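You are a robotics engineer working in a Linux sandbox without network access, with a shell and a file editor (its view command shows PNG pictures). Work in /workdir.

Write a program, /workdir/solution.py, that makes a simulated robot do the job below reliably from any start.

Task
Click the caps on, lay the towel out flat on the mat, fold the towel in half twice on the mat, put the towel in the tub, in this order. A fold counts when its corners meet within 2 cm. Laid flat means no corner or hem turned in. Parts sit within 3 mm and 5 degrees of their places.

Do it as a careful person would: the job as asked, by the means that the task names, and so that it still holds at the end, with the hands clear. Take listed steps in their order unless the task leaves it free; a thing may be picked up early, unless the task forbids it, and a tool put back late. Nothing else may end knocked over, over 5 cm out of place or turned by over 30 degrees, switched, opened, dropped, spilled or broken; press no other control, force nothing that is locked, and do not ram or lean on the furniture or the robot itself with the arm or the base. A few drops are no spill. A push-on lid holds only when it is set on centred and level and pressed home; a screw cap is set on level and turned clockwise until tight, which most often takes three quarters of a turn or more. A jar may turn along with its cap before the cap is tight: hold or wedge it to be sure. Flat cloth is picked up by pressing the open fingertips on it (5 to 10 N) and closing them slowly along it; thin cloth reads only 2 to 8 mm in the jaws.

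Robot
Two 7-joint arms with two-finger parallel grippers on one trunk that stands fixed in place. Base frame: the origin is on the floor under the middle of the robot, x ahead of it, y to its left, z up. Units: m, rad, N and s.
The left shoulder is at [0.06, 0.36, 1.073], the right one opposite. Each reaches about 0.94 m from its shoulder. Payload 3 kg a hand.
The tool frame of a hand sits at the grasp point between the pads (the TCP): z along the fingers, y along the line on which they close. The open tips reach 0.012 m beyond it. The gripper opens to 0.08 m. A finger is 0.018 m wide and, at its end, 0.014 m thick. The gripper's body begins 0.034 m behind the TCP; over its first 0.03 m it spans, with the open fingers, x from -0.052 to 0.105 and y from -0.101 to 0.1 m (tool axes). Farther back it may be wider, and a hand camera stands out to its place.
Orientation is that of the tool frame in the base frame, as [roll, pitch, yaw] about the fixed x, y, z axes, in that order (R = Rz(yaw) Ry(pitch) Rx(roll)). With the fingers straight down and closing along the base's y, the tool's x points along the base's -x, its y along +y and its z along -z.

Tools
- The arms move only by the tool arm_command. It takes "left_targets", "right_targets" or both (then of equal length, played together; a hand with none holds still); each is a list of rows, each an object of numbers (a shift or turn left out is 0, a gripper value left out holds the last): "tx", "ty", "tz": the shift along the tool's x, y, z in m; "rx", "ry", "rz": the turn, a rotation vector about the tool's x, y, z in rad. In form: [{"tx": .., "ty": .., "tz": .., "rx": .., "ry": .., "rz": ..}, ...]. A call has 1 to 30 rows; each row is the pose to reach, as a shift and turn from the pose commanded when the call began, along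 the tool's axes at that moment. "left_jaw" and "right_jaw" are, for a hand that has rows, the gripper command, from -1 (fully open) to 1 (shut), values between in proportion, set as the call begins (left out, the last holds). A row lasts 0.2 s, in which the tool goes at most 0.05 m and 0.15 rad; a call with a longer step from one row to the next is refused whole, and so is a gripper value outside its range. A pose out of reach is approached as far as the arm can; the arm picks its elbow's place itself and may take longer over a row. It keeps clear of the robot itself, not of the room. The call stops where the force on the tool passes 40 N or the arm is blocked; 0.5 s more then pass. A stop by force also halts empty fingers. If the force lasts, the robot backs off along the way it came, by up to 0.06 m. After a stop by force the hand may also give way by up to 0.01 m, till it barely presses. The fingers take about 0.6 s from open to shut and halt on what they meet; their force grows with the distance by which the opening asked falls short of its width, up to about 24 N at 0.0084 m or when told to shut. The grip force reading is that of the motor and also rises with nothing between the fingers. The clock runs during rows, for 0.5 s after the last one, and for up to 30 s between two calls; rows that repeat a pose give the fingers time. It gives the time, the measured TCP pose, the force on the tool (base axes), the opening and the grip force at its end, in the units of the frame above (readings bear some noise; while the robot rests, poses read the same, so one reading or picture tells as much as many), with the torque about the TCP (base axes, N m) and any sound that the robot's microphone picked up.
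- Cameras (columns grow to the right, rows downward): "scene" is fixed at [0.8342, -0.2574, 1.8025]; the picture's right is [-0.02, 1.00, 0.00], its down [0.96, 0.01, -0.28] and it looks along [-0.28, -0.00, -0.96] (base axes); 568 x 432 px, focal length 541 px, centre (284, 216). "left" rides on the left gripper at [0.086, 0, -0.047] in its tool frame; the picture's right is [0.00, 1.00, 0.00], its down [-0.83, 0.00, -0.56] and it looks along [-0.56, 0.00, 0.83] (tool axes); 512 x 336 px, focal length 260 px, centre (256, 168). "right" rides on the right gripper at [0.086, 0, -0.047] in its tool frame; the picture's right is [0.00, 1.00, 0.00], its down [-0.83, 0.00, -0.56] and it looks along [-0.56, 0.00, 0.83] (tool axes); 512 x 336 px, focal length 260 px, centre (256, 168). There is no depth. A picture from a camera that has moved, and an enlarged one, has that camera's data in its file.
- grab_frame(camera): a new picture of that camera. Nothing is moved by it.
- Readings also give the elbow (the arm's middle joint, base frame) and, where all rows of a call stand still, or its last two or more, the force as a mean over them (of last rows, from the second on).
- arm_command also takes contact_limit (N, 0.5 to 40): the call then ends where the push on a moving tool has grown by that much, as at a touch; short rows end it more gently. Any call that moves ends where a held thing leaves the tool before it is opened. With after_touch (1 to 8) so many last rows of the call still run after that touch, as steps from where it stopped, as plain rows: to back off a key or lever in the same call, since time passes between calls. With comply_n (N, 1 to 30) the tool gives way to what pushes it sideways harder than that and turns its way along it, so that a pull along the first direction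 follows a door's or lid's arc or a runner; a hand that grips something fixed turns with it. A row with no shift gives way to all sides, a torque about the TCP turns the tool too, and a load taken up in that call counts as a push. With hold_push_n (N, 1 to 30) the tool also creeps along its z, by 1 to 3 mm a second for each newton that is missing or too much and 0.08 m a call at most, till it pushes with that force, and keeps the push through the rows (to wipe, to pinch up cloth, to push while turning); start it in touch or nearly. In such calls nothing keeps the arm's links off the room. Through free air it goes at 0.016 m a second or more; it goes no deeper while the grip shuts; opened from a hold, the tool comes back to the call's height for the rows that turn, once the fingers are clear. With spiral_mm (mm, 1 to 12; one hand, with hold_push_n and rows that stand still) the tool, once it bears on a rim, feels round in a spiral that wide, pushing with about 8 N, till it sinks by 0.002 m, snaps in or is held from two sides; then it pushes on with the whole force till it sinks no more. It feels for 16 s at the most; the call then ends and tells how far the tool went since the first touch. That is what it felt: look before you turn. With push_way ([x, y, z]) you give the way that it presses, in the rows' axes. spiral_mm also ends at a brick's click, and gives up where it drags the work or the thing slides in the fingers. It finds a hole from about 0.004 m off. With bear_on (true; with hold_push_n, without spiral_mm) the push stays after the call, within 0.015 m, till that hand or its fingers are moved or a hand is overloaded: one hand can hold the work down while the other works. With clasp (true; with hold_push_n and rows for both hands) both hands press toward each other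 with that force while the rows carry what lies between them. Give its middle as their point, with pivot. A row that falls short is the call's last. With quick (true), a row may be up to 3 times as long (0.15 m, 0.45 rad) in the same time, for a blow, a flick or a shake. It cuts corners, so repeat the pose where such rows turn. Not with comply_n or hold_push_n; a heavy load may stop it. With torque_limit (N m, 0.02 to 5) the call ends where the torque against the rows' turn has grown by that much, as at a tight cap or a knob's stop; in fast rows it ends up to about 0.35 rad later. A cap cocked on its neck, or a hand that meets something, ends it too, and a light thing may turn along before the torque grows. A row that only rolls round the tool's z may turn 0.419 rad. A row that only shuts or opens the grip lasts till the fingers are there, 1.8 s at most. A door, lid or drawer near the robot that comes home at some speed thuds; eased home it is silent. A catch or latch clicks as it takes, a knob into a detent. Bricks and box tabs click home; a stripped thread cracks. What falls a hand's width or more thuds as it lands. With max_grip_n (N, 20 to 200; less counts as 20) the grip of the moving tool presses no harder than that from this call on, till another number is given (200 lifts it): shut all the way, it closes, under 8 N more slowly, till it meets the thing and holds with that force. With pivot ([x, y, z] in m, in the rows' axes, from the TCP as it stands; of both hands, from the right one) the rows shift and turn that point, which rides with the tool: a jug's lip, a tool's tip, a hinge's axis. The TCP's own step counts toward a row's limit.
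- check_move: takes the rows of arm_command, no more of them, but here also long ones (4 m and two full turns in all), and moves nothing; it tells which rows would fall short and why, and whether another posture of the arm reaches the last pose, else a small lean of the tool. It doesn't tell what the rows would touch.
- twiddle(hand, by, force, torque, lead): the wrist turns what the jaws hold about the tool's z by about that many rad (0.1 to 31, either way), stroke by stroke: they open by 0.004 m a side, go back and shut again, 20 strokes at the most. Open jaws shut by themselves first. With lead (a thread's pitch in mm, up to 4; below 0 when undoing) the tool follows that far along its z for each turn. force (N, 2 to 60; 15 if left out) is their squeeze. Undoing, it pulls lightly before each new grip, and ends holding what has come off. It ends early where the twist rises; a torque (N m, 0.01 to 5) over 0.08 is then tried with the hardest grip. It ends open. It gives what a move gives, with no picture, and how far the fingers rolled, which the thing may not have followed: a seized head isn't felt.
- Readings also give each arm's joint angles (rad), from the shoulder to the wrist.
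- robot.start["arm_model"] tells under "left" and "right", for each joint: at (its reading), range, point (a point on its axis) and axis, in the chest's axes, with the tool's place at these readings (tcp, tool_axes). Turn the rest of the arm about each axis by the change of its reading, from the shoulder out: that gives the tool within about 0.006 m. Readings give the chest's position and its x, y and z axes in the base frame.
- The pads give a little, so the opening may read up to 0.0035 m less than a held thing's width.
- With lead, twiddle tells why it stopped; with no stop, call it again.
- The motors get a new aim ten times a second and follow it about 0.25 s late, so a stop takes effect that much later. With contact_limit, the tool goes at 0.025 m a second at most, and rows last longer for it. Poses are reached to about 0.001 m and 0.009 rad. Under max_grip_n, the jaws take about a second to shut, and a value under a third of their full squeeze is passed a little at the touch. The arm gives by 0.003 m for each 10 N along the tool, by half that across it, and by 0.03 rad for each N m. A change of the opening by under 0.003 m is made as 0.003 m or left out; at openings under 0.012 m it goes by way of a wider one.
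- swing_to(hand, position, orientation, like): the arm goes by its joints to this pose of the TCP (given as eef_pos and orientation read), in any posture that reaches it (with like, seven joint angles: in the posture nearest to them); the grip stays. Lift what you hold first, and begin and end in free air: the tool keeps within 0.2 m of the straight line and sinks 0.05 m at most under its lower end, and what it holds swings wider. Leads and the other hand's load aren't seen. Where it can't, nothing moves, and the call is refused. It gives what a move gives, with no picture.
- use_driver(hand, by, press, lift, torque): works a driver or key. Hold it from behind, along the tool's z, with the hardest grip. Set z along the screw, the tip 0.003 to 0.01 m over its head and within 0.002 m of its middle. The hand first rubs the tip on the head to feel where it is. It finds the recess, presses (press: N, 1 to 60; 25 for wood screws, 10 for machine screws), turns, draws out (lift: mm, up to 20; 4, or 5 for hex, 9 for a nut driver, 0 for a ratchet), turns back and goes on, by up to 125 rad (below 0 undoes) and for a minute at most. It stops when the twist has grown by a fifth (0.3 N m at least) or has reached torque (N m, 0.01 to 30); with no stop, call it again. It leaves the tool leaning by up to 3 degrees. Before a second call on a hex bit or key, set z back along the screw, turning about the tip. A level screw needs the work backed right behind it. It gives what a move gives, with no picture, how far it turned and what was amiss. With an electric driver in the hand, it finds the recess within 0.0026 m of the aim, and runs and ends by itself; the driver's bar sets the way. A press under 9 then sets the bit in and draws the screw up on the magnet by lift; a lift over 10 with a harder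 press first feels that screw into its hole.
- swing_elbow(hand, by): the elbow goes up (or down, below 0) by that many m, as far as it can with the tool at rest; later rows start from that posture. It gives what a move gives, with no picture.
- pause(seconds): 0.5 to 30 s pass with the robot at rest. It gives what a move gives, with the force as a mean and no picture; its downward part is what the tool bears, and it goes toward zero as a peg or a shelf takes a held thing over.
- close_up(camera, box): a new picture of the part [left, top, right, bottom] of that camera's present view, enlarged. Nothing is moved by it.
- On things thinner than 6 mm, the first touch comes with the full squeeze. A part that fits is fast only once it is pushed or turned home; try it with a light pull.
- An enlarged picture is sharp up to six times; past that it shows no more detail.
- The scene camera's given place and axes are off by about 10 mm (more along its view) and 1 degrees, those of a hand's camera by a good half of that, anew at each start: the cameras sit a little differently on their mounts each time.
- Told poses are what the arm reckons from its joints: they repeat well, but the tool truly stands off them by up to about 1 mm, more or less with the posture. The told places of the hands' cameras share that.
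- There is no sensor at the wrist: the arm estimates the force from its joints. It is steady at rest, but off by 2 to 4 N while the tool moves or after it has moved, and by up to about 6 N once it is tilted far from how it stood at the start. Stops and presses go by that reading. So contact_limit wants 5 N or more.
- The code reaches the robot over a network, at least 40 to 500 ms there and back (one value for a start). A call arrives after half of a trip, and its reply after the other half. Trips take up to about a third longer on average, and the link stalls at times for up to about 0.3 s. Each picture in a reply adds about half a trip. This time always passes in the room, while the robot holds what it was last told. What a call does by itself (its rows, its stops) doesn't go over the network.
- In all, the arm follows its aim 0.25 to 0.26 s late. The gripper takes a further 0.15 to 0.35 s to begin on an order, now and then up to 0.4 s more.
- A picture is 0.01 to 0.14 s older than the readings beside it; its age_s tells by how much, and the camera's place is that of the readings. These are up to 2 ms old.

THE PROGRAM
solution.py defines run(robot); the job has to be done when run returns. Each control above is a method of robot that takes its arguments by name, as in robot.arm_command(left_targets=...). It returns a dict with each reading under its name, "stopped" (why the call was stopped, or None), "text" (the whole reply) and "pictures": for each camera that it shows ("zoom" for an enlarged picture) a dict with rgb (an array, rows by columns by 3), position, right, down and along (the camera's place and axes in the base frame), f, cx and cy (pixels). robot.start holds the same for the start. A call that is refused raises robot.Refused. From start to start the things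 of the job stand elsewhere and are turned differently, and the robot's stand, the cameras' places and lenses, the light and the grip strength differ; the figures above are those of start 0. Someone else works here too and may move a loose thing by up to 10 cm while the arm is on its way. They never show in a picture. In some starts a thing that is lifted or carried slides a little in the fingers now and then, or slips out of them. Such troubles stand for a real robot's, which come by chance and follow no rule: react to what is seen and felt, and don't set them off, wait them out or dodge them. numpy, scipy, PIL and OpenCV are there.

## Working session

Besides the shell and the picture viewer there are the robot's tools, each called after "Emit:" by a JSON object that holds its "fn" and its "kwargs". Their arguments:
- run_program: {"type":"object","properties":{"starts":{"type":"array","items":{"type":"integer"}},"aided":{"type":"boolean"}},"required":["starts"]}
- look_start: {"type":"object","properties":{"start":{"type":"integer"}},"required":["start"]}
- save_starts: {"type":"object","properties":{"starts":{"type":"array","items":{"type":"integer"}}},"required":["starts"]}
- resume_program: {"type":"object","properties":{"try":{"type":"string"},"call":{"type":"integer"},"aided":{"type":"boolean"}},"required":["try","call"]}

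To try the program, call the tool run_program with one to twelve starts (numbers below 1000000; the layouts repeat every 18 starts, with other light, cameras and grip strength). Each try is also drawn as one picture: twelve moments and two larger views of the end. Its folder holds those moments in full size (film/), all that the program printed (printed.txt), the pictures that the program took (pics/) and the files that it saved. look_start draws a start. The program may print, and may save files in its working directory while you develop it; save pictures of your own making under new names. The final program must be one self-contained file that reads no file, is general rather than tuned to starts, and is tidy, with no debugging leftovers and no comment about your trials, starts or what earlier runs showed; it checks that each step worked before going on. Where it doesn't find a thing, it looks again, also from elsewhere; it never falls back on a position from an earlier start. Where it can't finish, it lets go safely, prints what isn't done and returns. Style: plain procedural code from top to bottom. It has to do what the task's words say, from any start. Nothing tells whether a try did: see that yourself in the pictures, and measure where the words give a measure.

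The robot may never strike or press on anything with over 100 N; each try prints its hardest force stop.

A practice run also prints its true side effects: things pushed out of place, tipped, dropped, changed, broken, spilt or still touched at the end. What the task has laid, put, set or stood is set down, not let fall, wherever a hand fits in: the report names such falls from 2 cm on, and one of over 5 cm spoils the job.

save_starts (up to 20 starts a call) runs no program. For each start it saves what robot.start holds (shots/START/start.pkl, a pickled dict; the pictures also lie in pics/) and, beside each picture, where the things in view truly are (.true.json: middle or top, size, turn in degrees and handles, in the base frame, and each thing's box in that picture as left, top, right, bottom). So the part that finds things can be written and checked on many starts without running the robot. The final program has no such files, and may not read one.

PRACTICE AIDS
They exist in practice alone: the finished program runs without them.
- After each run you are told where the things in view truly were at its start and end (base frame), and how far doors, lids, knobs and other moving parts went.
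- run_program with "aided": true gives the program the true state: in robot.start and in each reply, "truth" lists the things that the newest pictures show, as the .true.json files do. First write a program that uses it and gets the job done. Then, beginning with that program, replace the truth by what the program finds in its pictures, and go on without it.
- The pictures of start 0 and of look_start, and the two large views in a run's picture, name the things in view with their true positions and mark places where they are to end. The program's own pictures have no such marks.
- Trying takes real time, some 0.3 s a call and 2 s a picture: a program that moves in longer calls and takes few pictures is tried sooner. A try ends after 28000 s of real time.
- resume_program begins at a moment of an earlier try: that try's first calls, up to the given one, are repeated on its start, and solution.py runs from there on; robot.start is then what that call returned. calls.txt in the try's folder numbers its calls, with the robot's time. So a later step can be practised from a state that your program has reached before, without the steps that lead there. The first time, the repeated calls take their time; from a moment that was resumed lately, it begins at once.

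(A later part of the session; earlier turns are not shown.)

```bash
cd /workdir && cat src/d_fold.py && cat dev/w4.py dev/zm.py dev/dev.py dev/mk.sh dev/x9.py
```

```text
# ---------------------------------------------------------------- folding

LEAN = 0.34                     # hands that work close together lean toward each other by this much
DRAG = 0.175                    # how far the hands go to draw the doubled towel out on the mat


def see_folded():
    """The outline of the folded towel, seen from straight above."""
    park("left")
    poses = np.array([looking("right", W.towel - [0.03, 0.0], yaw, 0.32, 0.05) for yaw in (np.pi, 0.0)])
    travel("right", poses[np.argmax(room("right", poses, 0.08) > 0.02)], 0.08)
    outline, whole = towel_in([towel_view("right")])
    return outline if whole else see_towel()


def size_of(outline):
    """The short and the long side of the smallest oblong round an outline, and the part of it that is filled."""
    short, long = sorted(cv2.minAreaRect(np.float32(outline))[1])
    return short, long, area_of(outline) / (short * long)


def draw_back(height):
    """Lift both hands straight up, and then further up and apart."""
    here = {side: pose_of(side) for side in SIDES}
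    move({side: [raised(pose, height), pose + pose_at(0.05 * unit(pose[:2] - here[OTHER[side]][:2]), height + 0.04)]
          for side, pose in here.items()}, step=0.02)


def lay_doubled(ways):
    """Hang the towel by its crease (at the fourth pose), lay it down and open the fingers; tells whether that worked."""
    if not (carry({side: way[1:4] for side, way in ways.items()}, step=0.025, rest=2) and not meet('hung')
            and carry({side: way[4:] for side, way in ways.items()}, step=0.02)):
        return False
    meet('laid')
    set_jaws(SIDES, 0.03, max_grip_n=200)
    return True


def first_fold_ways(grips, last):
    """From grips on both side hems up till the halves hang together (at the fourth pose), and down away from the robot."""
    left, right = (grips[side].pose[:2] for side in SIDES)
    middle, half, angle = (left + right) / 2, np.linalg.norm(left - right) / 2, wrap(heading(left - right) - np.pi / 2)
    first = last - [DRAG, 0.0]
    steps = [(middle, TOUCH + 0.06, 0), (middle, TOUCH + 0.13, 0), (first, TOUCH + 0.165, 1)]
    steps += [(xy, z, 1) for xy, z, _ in laying(first, last, 0.145)]
    return {side: [grip.pose] + [holding_pose(side, xy - INWARD[side] * half * toward(np.pi / 2 + angle * (1 - part)),
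                                              z + grip.pose[2] - TOUCH, grip.pose[3] - part * angle, (1 - part) * grip.pose[4:])
                                 for xy, z, part in steps]
            for side, grip in grips.items()}


def strip_x():
    """Where both hands have room to work on the middle of the doubled towel."""
    return max(W.mat[0] - 0.08, 0.46)


def strip_places():
    """Places where the hands can end the first fold with the towel clear of the manifold and within the left hand's reach."""
    middle, yaw, boxes = W.things["manifold"]
    turn = Rotation.from_rotvec([0, 0, yaw]).as_matrix()
    for spare, x, y in itertools.product((0.004, -0.02), strip_x() + np.array([0.06, 0.08, 0.1]),
                                         np.clip(W.mat[1] + [0.0, 0.016, 0.028], -0.33, W.mat[1] + 0.028)):
        edge = np.linspace([x - DRAG, y - 0.146, TABLE], [x + 0.02, y - 0.146, TABLE], 20) - [*middle, 0]
        if box_gap(edge @ turn, np.zeros(20), boxes) > spare:
            yield np.array([x, y])


def centre_on_hem(side, grip):
    """Shift a grip along its closing line, half way to the towel's middle as the camera of the hand above it sees that."""
    view, along, reach = look(side), left_of(toward(grip.pose[3])), np.arange(-0.17, 0.17, 0.0005)
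    pixels = project(view, np.c_[grip.pose[:2] + np.outer(reach, along), np.full(len(reach), MAT_TOP + 0.001)])
    cloth = reach[cv2.remap(np.float32(red(view)), np.float32(pixels[None]), None, cv2.INTER_LINEAR)[0] > 0.5]
    say('chord', side[0], len(cloth) and ((cloth[-1] - cloth[0]) * 1000, (cloth[-1] + cloth[0]) * 500 * np.sign(along[0])))
    if len(cloth) and 0.28 < cloth[-1] - cloth[0] < 0.305:
        grip.pose[:2] += (cloth[0] + cloth[-1]) / 4 * along
    true_offset(side, grip)


def first_fold(ends):
    """Lift the towel by the middle of its side hems and lay it down doubled; tells whether the hands did so."""
    options = {side: hem_grips(side, (near + far) / 2 + 0.02 * INWARD[side] * left_of(along), along)
               for side, (near, far) in ends.items() for along in [unit(far - near)]}
    plan = plan_hands(options, strip_places(), first_fold_ways)
    say('fold plan', [len(o) for o in options.values()], plan and ([g.pose[3:] for g in plan[0].values()], plan[1]['right'], plan[2] - W.mat))
    if plan is None:
        return False
    grips, tucks, last = plan
    go_above(grips, tucks, 0.12)
    for side, grip in grips.items():
        centre_on_hem(side, grip)
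    if not pinch_ridges(grips):
        let_go(*SIDES)
        return False
    W.towel = last - [0.06, 0.0]
    if not lay_doubled(first_fold_ways(grips, last)):
        return False
    move({side: pose_of(side) + pose_at((0.035, 0.0), 0.0) for side in SIDES}, step=0.015)      # tips the crease over
    draw_back(0.04)
    return True


def abreast(steps):
    """Ways of the hands, leaning toward each other, for steps of middle, height, span and the left one's bearing."""
    return {side: np.array([within_reach(side, pose_at(xy, z + 0.002, in_yaw_range(side, xy, heading(inward)), LEAN * inward))
                            for middle, z, span, angle in steps
                            for inward in [INWARD[side] * toward(angle)] for xy in [middle - inward * span / 2]])
            for side in SIDES}


def roomiest(choices):
    """The first of several pairs of ways on which the arms have room, or else the roomiest, and the elbows' tucks for it."""
    tried = []
    for ways in choices:
        for tucks in ((-0.06, -0.06), (-0.1, 0.0), (0.0, 0.0), (0.0, -0.1)):
            tucks = dict(zip(SIDES, tucks))
            tried.append((way_room(ways, {side: posture(side, ways[side][0], tucks[side])[0][0] for side in SIDES}), ways, tucks))
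            if tried[-1][0] > 0.002:
                say('room', len(tried), tried[-1][0])
                return ways, tucks
    say('NO ROOM', max(t[0] for t in tried))
    return max(tried, key=lambda choice: choice[0])[1:]


def second_fold_ways(near, far):
    """Ways from grips on the middle of the strip's hems and of its crease up (to the fourth pose), and down to the left."""
    span, angle = np.linalg.norm(near - far), heading(far - near) + np.pi
    middle = (near + far) / 2
    for x, back, end in itertools.product(strip_x() + np.array([0.0, -0.03, 0.03]), (0.125, 0.1, 0.075), (0.1, 0.078, 0.056)):
        first, last = np.array([x, middle[1] - back]), np.array([x, W.mat[1] + end])
        steps = [(middle, TOUCH + z, span, angle) for z in (0.0, 0.06, 0.13)] + [(first, TOUCH + 0.155, span, np.pi)]
        yield abreast(steps + [(xy, z, span, np.pi) for xy, z, _ in laying(first, last, 0.133)])


def hems_in(view, xy, ahead):
    """Where the lower hem lies, along a line through a point, and how far it sticks out from under the upper one."""
    along, found = np.arange(-0.025, 0.04, 0.00025), []
    for aside in np.linspace(-0.028, 0.028, 9):
        pixels = project(view, np.c_[xy + aside * left_of(ahead) + np.outer(along, ahead), np.full(len(along), MAT_TOP + 0.002)])
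        is_red, light = (cv2.remap(np.float32(image), np.float32(pixels[None]), None, cv2.INTER_LINEAR)[0]
                         for image in (red(view), channels(view)[1]))
        first = np.argmax(np.convolve(is_red, np.ones(8) / 8)[7:] > 0.9)
        dark = light[first:] < 0.7 * np.median(light[first:])
        bands = np.flatnonzero(dark[1:] & ~dark[:-1])
        found.append((along[first], 0.00025 * min([band for band in bands if band > 12], default=0)))
    lower, bare = np.median(found, 0)
    return xy + lower * ahead, bare


def bare_lower_hem(hem, ahead, overhang):
    """Push the middle of the upper hem back till the fingertips can bear on the lower one; returns where to pinch."""
    pose = within_reach("left", pose_at(hem, TOUCH + 0.002, heading(ahead), LEAN * ahead))
    park("right")
    travel("left", pose, 0.056, 0.85, -0.06, 0.035)
    for attempt in range(4):
        view = close_look("left", [[*(hem + (x, y)), MAT_TOP] for x in (-0.04, 0.04) for y in (-0.04, 0.04)], 2)
        lower, bare = hems_in(view, hem, ahead); hem_dump(view); say('hems', (lower - hem) @ ahead, bare, overhang); meet('hems')
        if bare > 0.006 or attempt == 3:
            return lower + max(0.007, bare - 0.0035) * ahead
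        press = pose + pose_at(lower - hem + (bare + W.pull) * ahead, 0.0)
        push = pose_at((0.0095 - bare + (0.0 if bare or attempt else overhang)) * ahead, 0.0)
        move({"left": raised(press, 0.02)})
        bear_down({"left": press}, 0.0005)
        move({"left": pose_of("left") + push}, step=0.004)
        move({"left": [raised(press + push, 0.02), raised(pose, 0.035)]}, step=0.03)


def second_fold():
    """Pinch both layers of the strip across its middle and lay it down doubled again; tells whether the hands did so."""
    outline = see_folded()
    short, long, filled = size_of(outline)
    snap('strip', W.view, outline); say('STRIP', short, long, filled); meet('FOLD1'); dump('strip', outline)
    if not (0.135 < short < 0.159 and 0.275 < long < 0.315 and filled > 0.92):
        return False
    ends = named(frame_of(outline))
    middle, ahead = np.mean([*ends.values()], (0, 1)), -left_of(unit(ends["left"].mean(0) - ends["right"].mean(0)))
    middle -= W.e * left_of(ahead)      # the half that will lie below goes round the outside of the bend
    across = (outline - middle)[abs((outline - middle) @ left_of(ahead)) < 0.04] @ ahead
    hem, crease = np.median(across[across < 0]), np.median(across[across > 0])
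    near = bare_lower_hem(middle + hem * ahead, ahead, np.clip(2 * (crease - hem - 0.148), 0.0, 0.012))
    ways, tucks = roomiest(second_fold_ways(near, middle + (crease - 0.005) * ahead))
    grips = {side: SimpleNamespace(pose=way[0], gap=0.056) for side, way in ways.items()}
    go_above(grips, tucks)
    true_offset2(grips)
    if not pinch_ridges(grips, W.depth):
        let_go(*SIDES)
        return False
    W.towel = (ways["left"][-1, :2] + ways["right"][-1, :2]) / 2 - [0.0, 0.06]
    if not lay_doubled(ways):
        return False
    say('release', *[pose_of(side)[:2] - W.mat for side in SIDES])
    draw_back(0.04); shot('fin')
    return True


# ---------------------------------------------------------------- into the tub

def tub_ways(near, far):
    """Ways from grips on the standing crease up beside the tub (to the fourth pose), and over its rim down into it."""
    tub, yaw, _ = W.things["tub"]
    span, angle, onward = np.linalg.norm(near - far), heading(far - near) + np.pi, toward(yaw + np.pi / 2)
    steps = [((near + far) / 2, TOUCH + z, span, angle) for z in (0.007, 0.08, 0.19)]
    return abreast(steps + [(tub + y * onward, TOUCH + z, span, np.pi + yaw) for y, z in W.tubway])


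def put_in_tub(outline):
    """Take the folded towel by its last crease, which still stands up, and lay it into the tub; tells whether the hands did so."""
    near, far = named(frame_of(outline))["left"]
    ahead = unit(far - near)
    see_tub()
    ways, tucks = roomiest(tub_ways(near + inset * ahead - 0.005 * left_of(ahead), far - inset * ahead - 0.005 * left_of(ahead))
                           for inset in (0.014, 0.01))
    say('regrip', *[way[0, :2] - W.mat for way in ways.values()])
    go_above({side: SimpleNamespace(pose=way[0], gap=0.044) for side, way in ways.items()}, tucks, 0.045)
    move({side: way[0] for side, way in ways.items()}, step=0.01)
    set_jaws(SIDES, 0.0, max_grip_n=20); show('fin', 'left'); show('fin', 'right'); meet('fin')
    if not all(map(holds_cloth, SIDES)):
        let_go(*SIDES)
        return False
    if not lay_doubled(ways):
        return False
    W.towel = W.things["tub"][0]
    if W.tip:
        ends, onward = {side: way[-1] for side, way in ways.items()}, left_of(toward(W.things["tub"][1]))
        move({side: raised(end, 0.035) for side, end in ends.items()}, step=0.02)
        move({side: end + pose_at(-0.024 * onward, 0.035) for side, end in ends.items()}, gaps=dict.fromkeys(SIDES, 0.0), rest=3)
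        move({side: end + [pose_at(-0.024 * onward, 0.002), pose_at(0.008 * onward, 0.002)] for side, end in ends.items()}, step=0.015)
    draw_back(0.07)
    return True


def see_in_tub():
    """The outline of the towel in the tub, seen from straight above, or None."""
    park("right")
    poses = np.array([looking("left", W.things["tub"][0], yaw, 0.34, 0.0) for yaw in (-np.pi, -np.pi / 2, 0.0)])
    travel("left", poses[np.argmax(room("left", poses, 0.08) > 0.02)], 0.08)
    view = look("left"); W.view = view
    return towel_in([bench_map(view, red(view), TABLE + 0.007)])[0]
def job():
    see_tub(); last = None
    while True:
        ends = spread_towel(last); keep()
        if first_fold(ends) and second_fold():
            outline = packet('FOLD2'); keep()
            if size_of(outline)[1] < 0.18 and put_in_tub(outline):
                packet('TUB', 'left')
            else: say('FAILED')
        else: say('FAILED')
        if W.now['t'] > 430: return
        shake_out(); last = 'one'
TUBWAYS = [((-0.13, 0.19), (-0.13, 0.15), (-0.04, 0.135), (0.01, 0.09), (0.04, 0.04), (0.05, 0.012)),
           ((-0.13, 0.19), (-0.13, 0.16), (-0.03, 0.15), (0.02, 0.10), (0.042, 0.04), (0.05, 0.012)),
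           ((-0.065, 0.2), (-0.065, 0.14), (-0.02, 0.10), (0.015, 0.055), (0.04, 0.02), (0.05, 0.012))]
def params(v):
    W.v = v; W.patience = 520; W.e = 0.003; W.depth = 0.002
    W.pull = (0.035, 0.095)[v % 2]; W.tubway = TUBWAYS[v % 3]; W.tip = v // 2 % 2
def run(robot):
    v = variant()
    quick_begin(robot); true_things()
    W.towel = W.mat + [0.12, 0.33]; params(v)
    say('v', v, W.pull, v % 3, W.tip)
    guarded(job)
def meet(tag):
    if not thing('towel'): return say(tag, 'unseen')
    C = true_corners()
    say(tag, 'MAX%d' % max(1000 * np.linalg.norm(a - b) for a, b in itertools.combinations(C, 2)), ' '.join('%d,%d,%d' % tuple(c) for c in np.round((C - [*W.mat, TABLE]) * 1000)))
def hem_dump(v):
    NPIC[0] += 1; cv2.imwrite('s%02d_hem.jpg' % NPIC[0], v.rgb[..., ::-1]); pickle.dump(v, open('hem%d.pkl' % NPIC[0], 'wb'))
def dump(tag, outline):
    pickle.dump((outline, true_corners() if thing('towel') else None, W.view), open('%s%d.pkl' % (tag, NPIC[0]), 'wb'))
def shot(tag, cams=('left', 'right')):
    NPIC[0] += 1
    cv2.imwrite('s%02d_%s.jpg' % (NPIC[0], tag), np.hstack([look(c).rgb[..., ::-1] for c in cams]))
def true_offset(side, grip):
    if not thing('towel'): return
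    C = true_corners()[:, :2]; C = C[np.argsort(C[:, 1] * INWARD[side])[:2]]; C = C[np.argsort(C[:, 0])]
    say('offset', side[0], '%.1f' % (1000 * (grip.pose[:2] - C.mean(0)) @ unit(C[1] - C[0])), 'len %.1f' % (1000 * np.linalg.norm(C[1] - C[0])))
def true_offset2(grips):
    if not thing('towel'): return
    C = true_corners()[:, :2]; C = C[np.argsort(C[:, 1])]; a, b = C[:2].mean(0), C[2:].mean(0)
    say('offset2', *['%.1f' % (1000 * (g.pose[:2] - (a + b) / 2) @ unit(b - a)) for g in grips.values()])
def tubparams():
    W.tubway = ((0.115, 0.145), (0.06, 0.115), (0.0, 0.075), (-0.045, 0.045), (-0.078, 0.018))
    W.dgrip = (0.03, 0.04); W.bite = 0.024; W.shrink = 0.005
    W.leans = ((0.34, 0.0), (0.25, 0.0), (0.34, 0.15), (0.25, 0.15))
def packet(tag, side='right'):
    outline = see_folded() if side == 'right' else see_in_tub()
    dump(tag, outline); v = peek(tag, side, W.towel, 0.1); pickle.dump(v, open('%sz%d.pkl' % (tag, NPIC[0]), 'wb')); say(tag, size_of(outline)); meet(tag)
    return outline

# ---------------------------------------------------------------- development only
import time, json, pickle, os
np.set_printoptions(precision=4, suppress=True, linewidth=200)
class Log:
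    def __init__(self, robot):
        self.r = robot; self.start = robot.start; self.Refused = robot.Refused; self.n = 0
        self.put('start', {}, robot.start)
    def put(self, name, kw, r):
        with open('log.jsonl', 'a') as f:
            f.write(json.dumps({'n': self.n, 'call': name, 'kw': kw, 'r': {k: v for k, v in r.items() if k not in ('pictures', 'text')}}, default=lambda o: np.asarray(o).tolist()) + '\n')
        if name == 'swing_to' and abs(np.array(r[kw['hand'] + '_joint angles']) - kw['like']).max() > 0.1: say('POSTURE', np.round(kw['like'], 2), np.round(r[kw['hand'] + '_joint angles'], 2))
        odd = [f'{k}: {v}' for k, v in r.items() if 'reach' in k or 'short' in k]
        if name != 'check_move' and ((r.get('stopped') and 'contact_limit' not in kw) or odd): say('ODD', (r.get('stopped') or '')[11:75], str(odd)[:90] if odd else '')
    def __getattr__(self, name):
        def f(**kw):
            r = getattr(self.r, name)(**kw); self.n += 1; self.put(name, kw, r); return r
        return f
def tidy(x):
    if isinstance(x, SimpleNamespace): return '<' + ' '.join(f'{k}={tidy(v)}' for k, v in vars(x).items()) + '>'
    if isinstance(x, (tuple, list)): return '(' + ','.join(str(tidy(v)) for v in x) + ')'
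    if isinstance(x, (bool, np.bool_)): return 'TF'[not x]
    if isinstance(x, (float, np.floating)): return '%.4g' % x
    if isinstance(x, np.ndarray): return np.round(x, 3)
    return x
def guarded(job):
    import traceback
    try: job()
    except Unfinished as e: say('UNFINISHED', e)
    except Exception: say('CRASH', traceback.format_exc()[-900:])
    keep()
def say(*a):
    with open('notes.txt', 'a') as f:
        print('[%d %.0fs]' % (getattr(getattr(W, 'robot', None), 'n', 0), getattr(W, 'now', {}).get('t', 0)), *[tidy(x) for x in a], file=f)
def thing(name):
    return [t for t in W.now.get('truth', []) if t['name'] == name]
def show(tag, side):
    say(tag, side[0], 'z%.1f' % ((pose_of(side)[2] - 0.752) * 1000), 'F%.1f' % W.now[side + '_contact_force'][2], 'gap%.1f' % (1000 * opening(side)), 'STOP' if W.now.get('stopped') else '')
def own(tag=''):
    t = thing('towel')
    say('true', tag, ' '.join('(%d,%d,%d)' % tuple(c) for c in np.round((np.array(t[0]['own_corners']) - [*W.mat, TABLE]) * 1000)) + ' open %s' % t[0]['lies_open'] if t else None)
def which():
    L = {0: 0.663, 1: 0.4811, 2: 0.4093, 3: 0.4069, 4: 0.5888, 5: 0.5664, 6: 0.5196, 7: 0.4851, 8: 0.4822, 9: 0.4817, 10: 0.5131, 11: 0.4842, 12: 0.6504, 13: 0.6041, 14: 0.4091, 15: 0.5896, 16: 0.6065, 17: 0.6792}
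    return min(L, key=lambda s: abs(L[s] - W.robot.start['left_eef_pos'][0]))
def keep():
    pickle.dump({k: v for k, v in vars(W).items() if k not in ('robot', 'now', 'view')}, open('state.pkl', 'wb'))
def quick_begin(robot, s=None):
    begin(Log(robot))
    s = which() if s is None else s
    f = f'/workdir/cache/{s}.pkl'
    if os.path.exists(f): vars(W).update(pickle.load(open(f, 'rb')))
    else:
        find_mat(); keep(); say('calibrated')
def last():
    return {k: v for k, v in W.last.items() if k != 'pictures'}
NPIC = [0]
def snap(tag, view, outline=None, marks=()):
    "top view with marks; x runs up, y runs left as the robot sees it"
    im = from_above(view, view.rgb, W.mat + [-0.3, -0.3], (0.56, 0.86), MAT_TOP + 0.002, CELL).copy()
    px = lambda p: tuple(int(v) for v in ((np.asarray(p)[:2] - W.mat + 0.3) / CELL)[::-1])
    if outline is not None:
        for p in outline[::4]: cv2.circle(im, px(p), 0, (255, 255, 255), -1)
    for p in marks: cv2.circle(im, px(p), 4, (255, 255, 0), 1)
    im = im[::-1, ::-1].copy()
    t = thing('towel')
    for k, c in enumerate(t[0]['own_corners'] if t else []):
        q = np.array(px(c)); q = (im.shape[1] - 1 - int(q[0]), im.shape[0] - 1 - int(q[1]))
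        cv2.circle(im, q, 2, (0, 255, 255), -1); cv2.putText(im, '%d:%d' % (k, round((c[2] - MAT_TOP) * 1000)), (q[0] + 4, q[1] - 4), 0, 0.45, (0, 255, 255), 1)
    NPIC[0] += 1
    cv2.imwrite('s%02d_%s.jpg' % (NPIC[0], tag), im[..., ::-1])
def brief(corners):
    return ' '.join('(%d,%d:%d)' % (*((c.xy - W.mat) * 1000), c.square * 100) for c in corners)
def resume_begin(robot, run):
    s = int(run.split('start')[1]) % 18
    log = Log(robot); now = dict(robot.start)
    first = json.loads(open(f'/workdir/runs/{run}/log.jsonl').readline())['r']
    log.start = pickle.load(open(f'/workdir/shots/{s}/start.pkl', 'rb'))
    begin(log); W.now.update({k: v for k, v in now.items()})
    vars(W).update(pickle.load(open(f'/workdir/runs/{run}/state.pkl', 'rb')))
def peek(tag, side, xy, half=0.05, z=0.745):
    "enlarged picture round a point"
    v = close_look(side, [[xy[0] + a, xy[1] + b, z] for a in (-half, half) for b in (-half, half)], 2)
    NPIC[0] += 1
    cv2.imwrite('s%02d_%s.jpg' % (NPIC[0], tag), v.rgb[..., ::-1])
    return v
def true_corners():
    return np.array(thing('towel')[0]['own_corners'])
def variant():
    for k in range(20):
        try: os.mkdir(f'/workdir/dev/lock{k}'); return k
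        except FileExistsError: pass
def replay(run, numbers):
    L = [json.loads(l) for l in open(f'/workdir/runs/{run}/log.jsonl')]
    for n in numbers:
        if L[n]['call'] not in ('grab_frame', 'close_up'): call(L[n]['call'], **L[n]['kw'])
def true_things():
    T = [t for c in ('scene', 'left', 'right') for t in json.load(open(f'/workdir/shots/{which()}/pics/000_{c}.true.json'))['things']]
    m = [t for t in T if t['name'] == 'glue manifold'][0]
    W.things['manifold'] = (np.array(m['centre'][:2]), np.radians(m['yaw']), MANIFOLD)
    W.things['tub'] = (W.mat + [-0.1, 0.325], 0.0, TUB)
def tcorner(k):
    C = true_corners()[:, :2]
    return C[k], unit(C[k - 2] - C[k])
def tstate(tag, k):
    if not thing('towel'): return say(tag, 'unseen')
    C = true_corners()
    say(tag, 'k%d' % k, 'sides %d %d diag %d z %d' % tuple(1000 * v for v in (*(np.linalg.norm(C[k, :2] - C[(k + j) % 4, :2]) for j in (1, 3, 2)), C[k, 2] - MAT_TOP)), ((C[k, :2] - W.mat) * 1000).round())
#!/bin/bash
cd /workdir; rm -rf dev/lock*; cat src/[a-y]_*.py dev/dev.py "$@" > solution.py; python3 -m py_compile solution.py; date
def packet(tag, side='right'):
    outline = see_folded() if side == 'right' else see_in_tub()
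    dump(tag, outline); peek(tag, side, W.towel, 0.1); say(tag, size_of(outline)); meet(tag)
    return outline
def job():
    if FULL:
        W.towel = W.mat + [-0.08, 0.0]
        second_fold()
    else:
        W.towel = W.mat + [-0.08, 0.0]
    outline = packet('FOLD2'); keep()
    if put_in_tub(outline):
        packet('TUB', 'left')
FULL = True
def run(robot):
    resume_begin(robot, '064_start12'); tubparams(); W.stroke2 = 0.004
    guarded(job)
```

```bash
cd /workdir && ls runs | tail -45 | tr '\n' ' '; cat dev/notes.sh; for s in 0 7 14 4; do echo "== $s"; grep -E "STRIP|FOLD|hung|laid|offset|hems|ridge|fin|TUB|release|regrip" runs/067_start$s/notes.txt | cut -c1-140; done
```

```text
062_start13 062_start17 062_start2 062_start4 062_start5 062_start6 062_start8 063_start13 064_start1 064_start10 064_start11 064_start12 064_start13 064_start14 064_start17 064_start2 064_start4 064_start5 064_start6 064_start8 065_start12 066_start0 066_start1 066_start11 066_start12 066_start13 066_start14 066_start16 066_start17 066_start4 066_start5 066_start6 066_start8 067_start0 067_start1 067_start10 067_start13 067_start14 067_start15 067_start2 067_start3 067_start4 067_start5 067_start7 067_start9 #!/bin/bash
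for d in "$@"; do echo == ${d#runs/}; grep -v "POSTURE\|\] lay 0.001" $d/notes.txt | grep -v "${SKIP:-zzzz}" | grep "${ONLY:-.}" | sed 's/^\[\([0-9]*\) [0-9]*s\]/\1/; s/  */ /g; s/\b0\.\([0-9]\)/.\1/g' | cut -c1-${CUT:-125}; done
== 0
[29 53s] ridge 2.5 r z3.2 F6.1 gap10.9 
[108 196s] offset l -1.1 len 295.0
[109 196s] offset r 0.2 len 294.0
[113 204s] ridge 2.5 l z3.0 F3.4 gap2.4 
[113 204s] ridge 2.5 r z3.3 F4.8 gap2.4 
[114 207s] hung MAX293 -188,-143,31 -184,-147,33 -192,146,32 -193,146,31
[115 211s] laid MAX297 -153,-144,3 -147,-149,2 -149,148,2 -151,148,4
[133 238s] STRIP 0.1518 0.2971 0.9471
[133 238s] FOLD1 MAX297 -152,-144,3 -147,-149,2 -149,148,2 -151,148,4
[137 246s] hems -0.0035 0 0
[137 246s] hems MAX297 -152,-144,3 -147,-149,2 -149,148,2 -151,148,4
[143 253s] hems -0.003 0 0
[143 253s] hems MAX297 -148,-143,4 -147,-149,2 -149,148,2 -149,143,4
[149 260s] hems -0.00275 0.01375 0
[149 260s] hems MAX297 -143,-141,5 -147,-149,2 -149,148,2 -142,142,4
[154 270s] offset2 -2.0 -0.9
[158 276s] ridge 2.0 l z5.2 F5.1 gap4.8 
[158 276s] ridge 2.0 r z5.1 F6.7 gap7.8 
[159 280s] hung MAX33 -140,-147,28 -138,-132,21 -143,-115,20 -140,-115,29
[160 283s] laid MAX14 -149,-30,7 -152,-34,3 -151,-30,2 -152,-20,2
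[161 285s] release [-0.146  0.1  ] [-0.013  0.101]
[177 307s] FOLD2 (0.149,0.149,0.9616)
[177 307s] FOLD2 MAX14 -149,-29,8 -152,-33,3 -152,-29,2 -152,-19,2
[178 307s] regrip [-0.142  0.111] [-0.017  0.109]
[185 326s] fin l z13.5 F0.0 gap3.1 
[185 326s] fin r z11.7 F0.6 gap0.0 
[185 326s] fin MAX13 -141,-25,9 -145,-30,3 -151,-29,2 -152,-20,2
== 7
[92 198s] ridge 2.5 r z3.3 F4.2 gap12.0 
[235 468s] offset l -0.2 len 290.3
[236 468s] offset r 1.7 len 295.5
[240 477s] ridge 2.5 l z3.2 F6.6 gap2.5 
[240 477s] ridge 2.5 r z3.1 F5.3 gap2.5 
[241 481s] hung MAX294 -181,-146,33 -171,-145,35 -187,147,29 -190,148,33
[242 484s] laid MAX297 -152,-149,5 -149,-147,2 -152,148,2 -150,148,4
[257 509s] STRIP 0.1517 0.2964 0.9594
[257 509s] FOLD1 MAX296 -152,-148,5 -149,-147,2 -151,148,2 -150,148,4
[261 518s] hems -0.00075 0 0
[261 518s] hems MAX296 -152,-148,5 -149,-147,2 -151,148,2 -150,148,4
[267 526s] hems -0.00075 0.0065 0
[267 526s] hems MAX295 -149,-146,6 -149,-147,2 -151,148,2 -149,145,4
[272 536s] offset2 -3.8 -3.8
[276 544s] ridge 2.0 l z5.3 F4.1 gap3.9 
[276 544s] ridge 2.0 r z5.1 F4.8 gap2.1 
[277 548s] hung MAX45 -155,-140,41 -153,-132,37 -132,-123,6 -134,-122,22
[278 552s] laid MAX38 -161,-16,7 -162,-16,2 -137,-45,2 -144,-27,4
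[279 553s] release [-0.148  0.1  ] [-0.014  0.1  ]
[295 578s] FOLD2 (0.1608,0.1655,0.8651)
[295 578s] FOLD2 MAX38 -161,-17,6 -163,-16,2 -137,-45,2 -144,-27,4
[296 578s] regrip [-0.137  0.114] [-0.022  0.107]
[303 601s] fin l z12.0 F2.3 gap2.1 
[303 601s] fin r z12.9 F4.7 gap4.2 
[303 601s] fin MAX53 -169,0,4 -163,-11,2 -136,-42,2 -144,-27,5
[304 605s] hung MAX107 -175,254,79 -124,218,38 -92,210,26 -149,265,46
[305 608s] laid MAX86 -176,255,5 -129,229,17 -98,229,31 -123,277,15
[317 630s] TUB (0.1676,0.1765,0.8051)
[317 630s] TUB MAX84 -175,256,5 -129,229,13 -99,229,29 -124,276,15
== 14
[47 92s] ridge 2.5 r z2.9 F4.6 gap2.5 
[127 259s] offset l 2.0 len 294.1
[128 259s] offset r -0.3 len 297.0
[132 269s] ridge 2.5 l z3.9 F3.4 gap2.5 
[132 269s] ridge 2.5 r z2.9 F4.2 gap2.4 
[133 273s] hung MAX294 -190,-148,31 -180,-145,32 -185,146,33 -203,145,30
[134 277s] laid MAX297 -152,-150,3 -149,-148,2 -149,147,2 -154,146,3
[149 302s] STRIP 0.1536 0.2972 0.952
[149 302s] FOLD1 MAX297 -152,-150,3 -149,-148,2 -149,147,2 -154,146,4
[153 311s] hems -0.0005 0 0
[153 311s] hems MAX297 -152,-150,3 -149,-148,2 -149,147,2 -154,146,4
[159 319s] hems 0 0.006 0
[159 319s] hems MAX295 -150,-147,3 -149,-148,2 -149,147,2 -153,143,4
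[165 326s] hems 0 0.00775 0
[165 326s] hems MAX295 -150,-146,4 -149,-148,2 -149,147,2 -153,142,4
[170 337s] offset2 -4.8 -3.8
[174 346s] ridge 2.0 l z5.7 F4.9 gap3.7 
[174 346s] ridge 2.0 r z5.0 F8.2 gap4.0 
[175 349s] hung MAX37 -144,-133,39 -145,-126,34 -130,-113,10 -133,-111,20
[176 353s] laid MAX29 -151,-18,5 -151,-19,2 -134,-42,3 -137,-31,2
[177 355s] release [-0.146  0.1  ] [-0.012  0.099]
[193 380s] FOLD2 (0.1586,0.1591,0.9052)
[193 380s] FOLD2 MAX30 -151,-17,5 -151,-19,2 -134,-42,3 -137,-31,2
[194 380s] regrip [-0.142  0.113] [-0.017  0.117]
[201 403s] fin l z14.0 F5.6 gap3.3 
[201 403s] fin r z13.4 F2.9 gap3.0 
[201 403s] fin MAX34 -144,-9,6 -143,-13,4 -131,-41,3 -137,-31,2
[202 407s] hung MAX44 -170,249,80 -165,254,73 -154,250,39 -155,254,43
[203 410s] laid MAX24 -172,250,7 -168,250,6 -163,249,5 -165,273,5
[212 429s] TUB (0.147,0.156,0.9289)
[212 429s] TUB MAX24 -174,251,7 -169,250,6 -165,249,5 -166,273,5
== 4
[29 62s] ridge 2.5 r z3.1 F14.2 gap2.5 
[132 259s] offset l 4.2 len 287.0
[133 259s] offset r 2.3 len 288.0
[137 270s] ridge 2.5 l z3.3 F-0.3 gap0.0 
[137 270s] ridge 2.5 r z3.5 F3.0 gap2.5 
[141 280s] ridge 3.5 l z3.0 F6.1 gap2.5 
[142 284s] hung MAX292 -146,-117,32 -131,-118,36 -124,170,40 -143,174,33
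[143 287s] laid MAX292 -103,-117,18 -93,-111,2 -79,164,2 -97,175,8
[158 314s] STRIP 0.1529 0.2957 0.9457
[158 314s] FOLD1 MAX292 -104,-117,17 -93,-111,2 -79,164,2 -97,175,8
[162 322s] hems -0.0025 0 0
[162 322s] hems MAX292 -104,-117,17 -93,-111,2 -79,164,2 -97,175,8
[168 330s] hems -0.00225 0.00575 0
[168 330s] hems MAX291 -104,-116,16 -93,-111,2 -79,164,2 -97,175,10
[174 338s] hems -0.00275 0.0055 0
[174 338s] hems MAX290 -104,-115,16 -93,-111,2 -79,164,2 -96,175,10
[180 345s] hems -0.003 0.00675 0
[180 345s] hems MAX290 -103,-115,16 -93,-111,2 -79,164,2 -96,175,10
[185 358s] offset2 -2.1 1.1
[189 368s] ridge 2.0 l z4.6 F3.2 gap2.3 
[189 368s] ridge 2.0 r z5.4 F8.9 gap6.1 
[190 371s] hung MAX93 -77,-100,34 -27,-95,2 -40,-20,2 -86,-84,29
[191 375s] laid MAX113 -78,-31,10 17,-71,2 -36,-19,2 -87,-27,13
[192 378s] release [-0.097  0.099] [0.037 0.102]
[208 403s] FOLD2 (0.1806,0.1914,0.7325)
[208 403s] FOLD2 MAX112 -76,-30,10 18,-69,2 -36,-19,2 -85,-26,13
```

```bash
cd /workdir && for s in 3 9 15; do echo "== $s"; grep -vE "POSTURE|ODD|tight" runs/067_start$s/notes.txt | grep -E "did|tail|hang|SEEN|CARRY" | cut -c1-110; ls runs/067_start$s/s*.jpg | xargs -n1 basename | tr '\n' ' '; done
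```

```text
== 3
[9 12s] SEEN 0.268 [144. 134. 172. 184.] [14. 18. 30. 14.] bow 24.6
[21 39s] did one
[24 42s] tail 0.2552 0.1614 0.2624
[34 59s] hang 0.239
[40 70s] did tips
[49 83s] SEEN 0.257 [183.  99. 146. 288.] [ 4.  7. 16. 23.] bow 21.2
[60 110s] did one
[63 113s] tail 0.3989 0.009197 0.3337
[73 136s] hang 0.380
[77 144s] did tips
[81 152s] tail 0.4026 4.519e-08 0.4365
[91 172s] hang 0.194
[95 184s] did hem
[107 202s] SEEN 0.689 [234. 228. 282. 251.] [ 4. 19. 25.  3.] bow 39.3
[120 263s] did one
[127 274s] SEEN 0.410 [281. 316. 141. 155.] [29. 53. 38. 41.] bow 39.9
[138 301s] did one
[141 306s] tail 0.3477 0.07755 0.3203
[151 324s] hang 0.330
[155 332s] did tips
[159 338s] tail 0.3466 0.002499 0.4
[161 344s] did tips
[169 354s] SEEN 0.434 [375. 375. 175. 179.] [105.   1. 111.   4.] bow 77.7
[181 383s] did one
[184 386s] tail 0.3623 1.055e-13 0.352
[194 407s] hang 0.353
[198 415s] did tips
[202 424s] tail 0.3791 7.969e-10 0.415
[212 442s] hang 0.188
[216 455s] did hem
[228 474s] SEEN 0.331 [403. 290. 410. 239.] [  6.  60. 107.   1.] bow 54.8
[241 505s] did one
[248 516s] SEEN 0.373 [371. 347. 143. 124.] [19. 89. 17. 68.] bow 62.2
[260 542s] did one
s01_one.jpg s02_two.jpg s03_one.jpg s04_two.jpg s05_two.jpg s06_one.jpg s07_one.jpg s08_two.jpg s09_letgo.jpg s10_one.jpg s11_two.jpg s12_two.jpg s13_one.jpg s14_one.jpg == 9
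[9 12s] SEEN 0.266 [148. 133. 170. 196.] [18.  9. 31. 28.] bow 28.6
[20 39s] did one
[23 42s] tail 0.311 0.8686 0.4157
[33 60s] hang 0.295
[39 71s] did tips
[48 85s] SEEN 0.342 [201. 325.  97. 163.] [ 5.  1.  0. 27.] bow 31.5
[60 116s] did one
[63 119s] tail 0.3893 8.269e-06 0.3122
[73 141s] hang 0.378
[77 150s] did tips
[81 158s] tail 0.3904 1.129e-09 0.4099
[91 177s] hang 0.212
[95 188s] did hem
[104 201s] SEEN 0.776 [233. 265. 270. 271.] [ 4. 20. 31.  5.] bow 22.2
[125 236s] hang 0.262
[129 247s] did hem
[138 263s] SEEN 0.855 [262. 252. 288. 270.] [2. 3. 9. 3.] bow 10.3
[159 297s] hang 0.253
[163 308s] did hem
[175 323s] SEEN 0.832 [263. 241. 274. 282.] [ 7.  5. 11.  1.] bow 8.3
[196 357s] hang 0.238
[200 367s] did hem
[209 379s] SEEN 0.759 [238. 266. 262. 242.] [10.  1.  1.  6.] bow 25.3
[230 414s] hang 0.246
[234 424s] did hem
[243 441s] SEEN 0.830 [263. 241. 278. 274.] [7. 6. 9. 6.] bow 8.8
[264 505s] hang 0.258
[268 516s] did hem
[277 527s] SEEN 0.837 [264. 241. 277. 278.] [ 7.  6. 10.  2.] bow 11.9
[298 562s] hang 0.231
[302 572s] did hem
s01_one.jpg s02_two.jpg s03_one.jpg s04_two.jpg s05_two.jpg s06_two.jpg s07_two.jpg s08_two.jpg s09_two.jpg s10_two.jpg s11_two.jpg == 15
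[9 12s] SEEN 0.287 [143. 132. 182. 202.] [21. 14. 23. 18.] bow 22.6
[21 41s] did one
[24 44s] tail 0.2633 0.001382 0.3351
[34 65s] hang 0.249
[40 76s] did tips
[49 92s] SEEN 0.313 [306. 282. 157.  67.] [25.  4. 44.  6.] bow 38.9
[62 123s] did one
[69 136s] SEEN 0.513 [256. 308. 216. 178.] [65.  7. 18.  4.] bow 54.9
[80 168s] did one
[83 173s] tail 0.3935 0.4234 0.629
[94 193s] hang 0.297
[98 205s] did hem
[107 220s] SEEN 0.668 [324. 214. 289. 169.] [19.  3. 21. 20.] bow 28.0
[126 284s] hang 0.296
[130 294s] did hem
[139 308s] SEEN 0.593 [247. 254. 278. 262.] [  6.   7. 115.  29.] bow 85.6
[152 338s] did one
[159 351s] SEEN 0.317 [177.  50. 273. 420.] [ 1.  5. 25. 23.] bow 21.1
[172 380s] did one
[183 394s] SEEN 0.411 [139. 144. 267. 402.] [15. 58. 12. 21.] bow 44.6
[194 426s] did one
[197 429s] tail 0.3475 4.418e-07 0.3773
[207 450s] hang 0.331
[211 458s] did tips
[215 464s] tail 0.3367 0.004858 0.433
[217 468s] did tips
[228 481s] SEEN 0.435 [365. 360. 209. 143.] [131.   2.  88.   4.] bow 84.6
[241 511s] did one
[248 521s] SEEN 0.364 [154. 109. 248. 354.] [ 8. 25. 20. 36.] bow 31.8
[259 551s] did one
s01_one.jpg s02_two.jpg s03_one.jpg s04_one.jpg s05_two.jpg s06_two.jpg s07_one.jpg s08_one.jpg s09_one.jpg s10_two.jpg s11_letgo.jpg s12_one.jpg s13_one.jpg 
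```

```bash
cd /workdir && cat dev/mont.py dev/crop.py; python3 dev/mont.py 3 600 runs/067_start9/s0[1-9]*.jpg runs/067_start9/s1*.jpg
```

```text
import sys, glob
from PIL import Image, ImageDraw
def mont(files,out,cols=3,scale=1.0):
    ims=[Image.open(f).convert('RGB') for f in files]
    if scale > 10:   # fit every picture into a cell this wide
        w=int(scale); h=int(scale*0.655); ims=[i.resize((int(i.width*min(w/i.width,h/i.height)),int(i.height*min(w/i.width,h/i.height))),Image.LANCZOS) for i in ims]
    else:
        w=int(max(i.width for i in ims)*scale); h=int(max(i.height for i in ims)*scale); ims=[i.resize((int(i.width*scale),int(i.height*scale)),Image.LANCZOS) for i in ims]
    rows=(len(ims)+cols-1)//cols
    M=Image.new('RGB',(w*cols,h*rows))
    for k,(i,f) in enumerate(zip(ims,files)):
        d=ImageDraw.Draw(i); t='/'.join(f.split('/')[-3:]).replace('pics/','').replace('runs/','').replace('_start','/').replace('.jpg','')
        d.rectangle([0,0,6*len(t)+4,12],fill=(0,0,0)); d.text((2,0),t,fill=(255,255,0))
        M.paste(i,(w*(k%cols),h*(k//cols)))
    M.save(out)
if __name__=='__main__':
    cols=int(sys.argv[1]); scale=float(sys.argv[2])
    mont(sys.argv[3:],'/workdir/pics/m.png',cols,scale)
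import sys,cv2,numpy as np
cols=int(sys.argv[1]); ims=[]
for f in sys.argv[2:]:
    im=cv2.imread(f)
    if im.shape[:2]==(560,860): im=im[70:460,360:760]
    im=cv2.resize(im,(300,292)); cv2.putText(im,f.split('start')[1][:-4],(2,12),0,0.45,(0,0,0),2); cv2.putText(im,f.split('start')[1][:-4],(2,12),0,0.45,(0,255,255),1); ims.append(im)
while len(ims)%cols: ims.append(np.zeros_like(ims[0]))
cv2.imwrite('/workdir/pics/m.png',np.vstack([np.hstack(ims[i:i+cols]) for i in range(0,len(ims),cols)]))
```

View /workdir/pics/m.png

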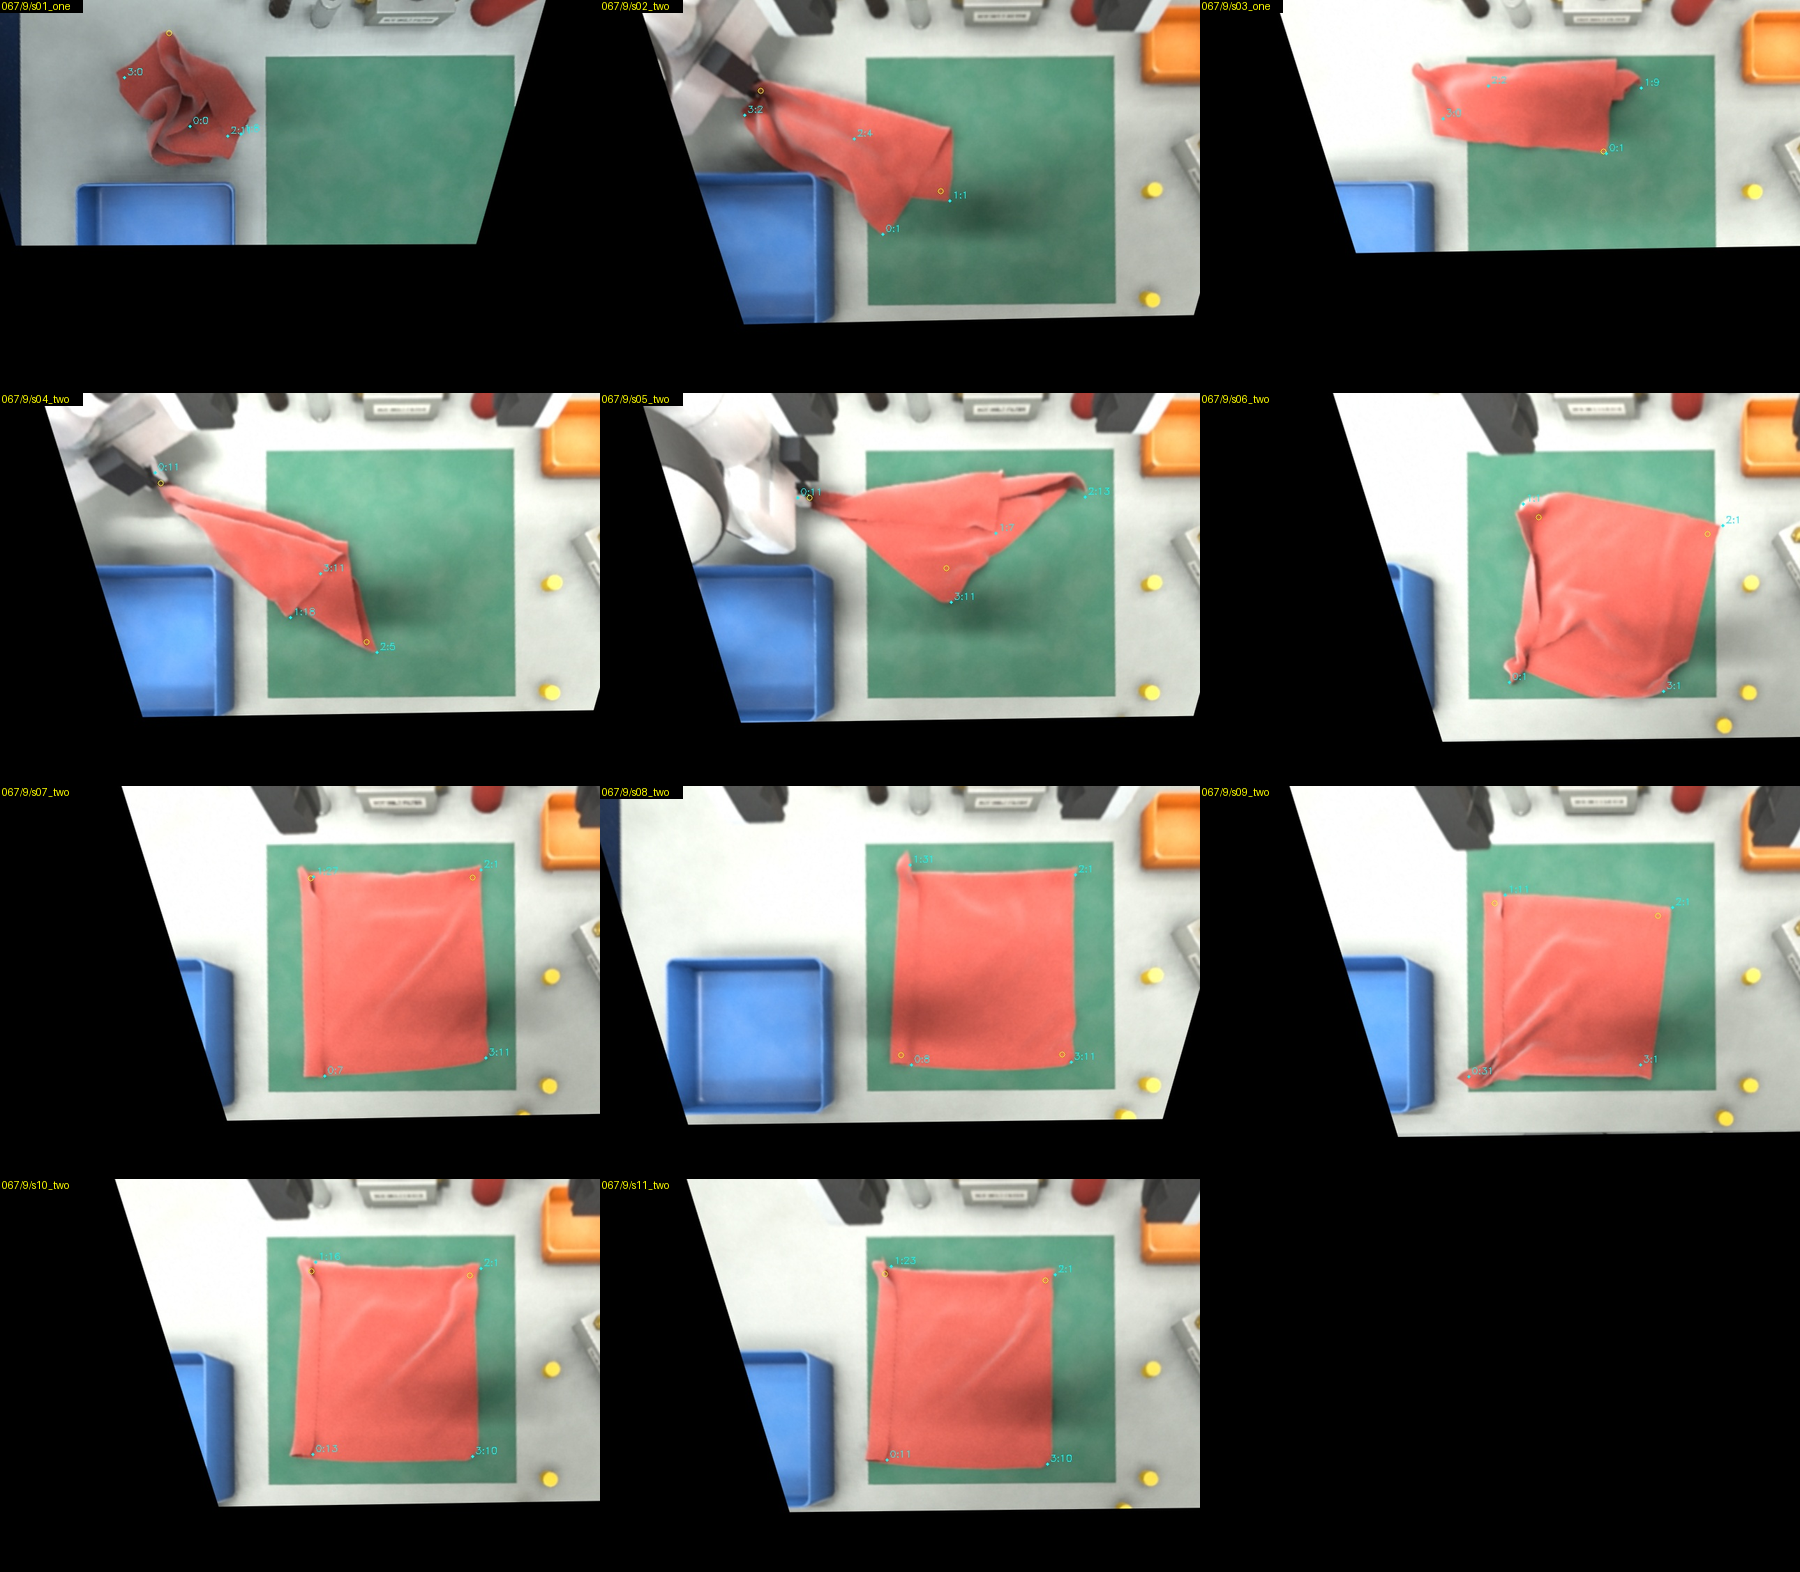

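```bash
cd /workdir && cat > dev/crop2.py <<'E'
import sys,cv2,numpy as np
cols=int(sys.argv[1]); ims=[]
for f in sys.argv[2:]:
    im=cv2.imread(f)
    if im.shape[:2]==(560,860): im=im[30:480,120:780]
    im=cv2.resize(im,(352,240),interpolation=cv2.INTER_AREA); t=f.split('start')[1][:-4]; cv2.putText(im,t,(2,12),0,0.45,(0,0,0),2); cv2.putText(im,t,(2,12),0,0.45,(0,255,255),1); ims.append(im)
while len(ims)%cols: ims.append(np.zeros_like(ims[0]))
cv2.imwrite('/workdir/pics/m.png',np.vstack([np.hstack(ims[i:i+cols]) for i in range(0,len(ims),cols)]))
E
python3 dev/crop2.py 5 runs/067_start3/s*.jpg runs/067_start15/s*.jpg
```

```text
(no output)
```

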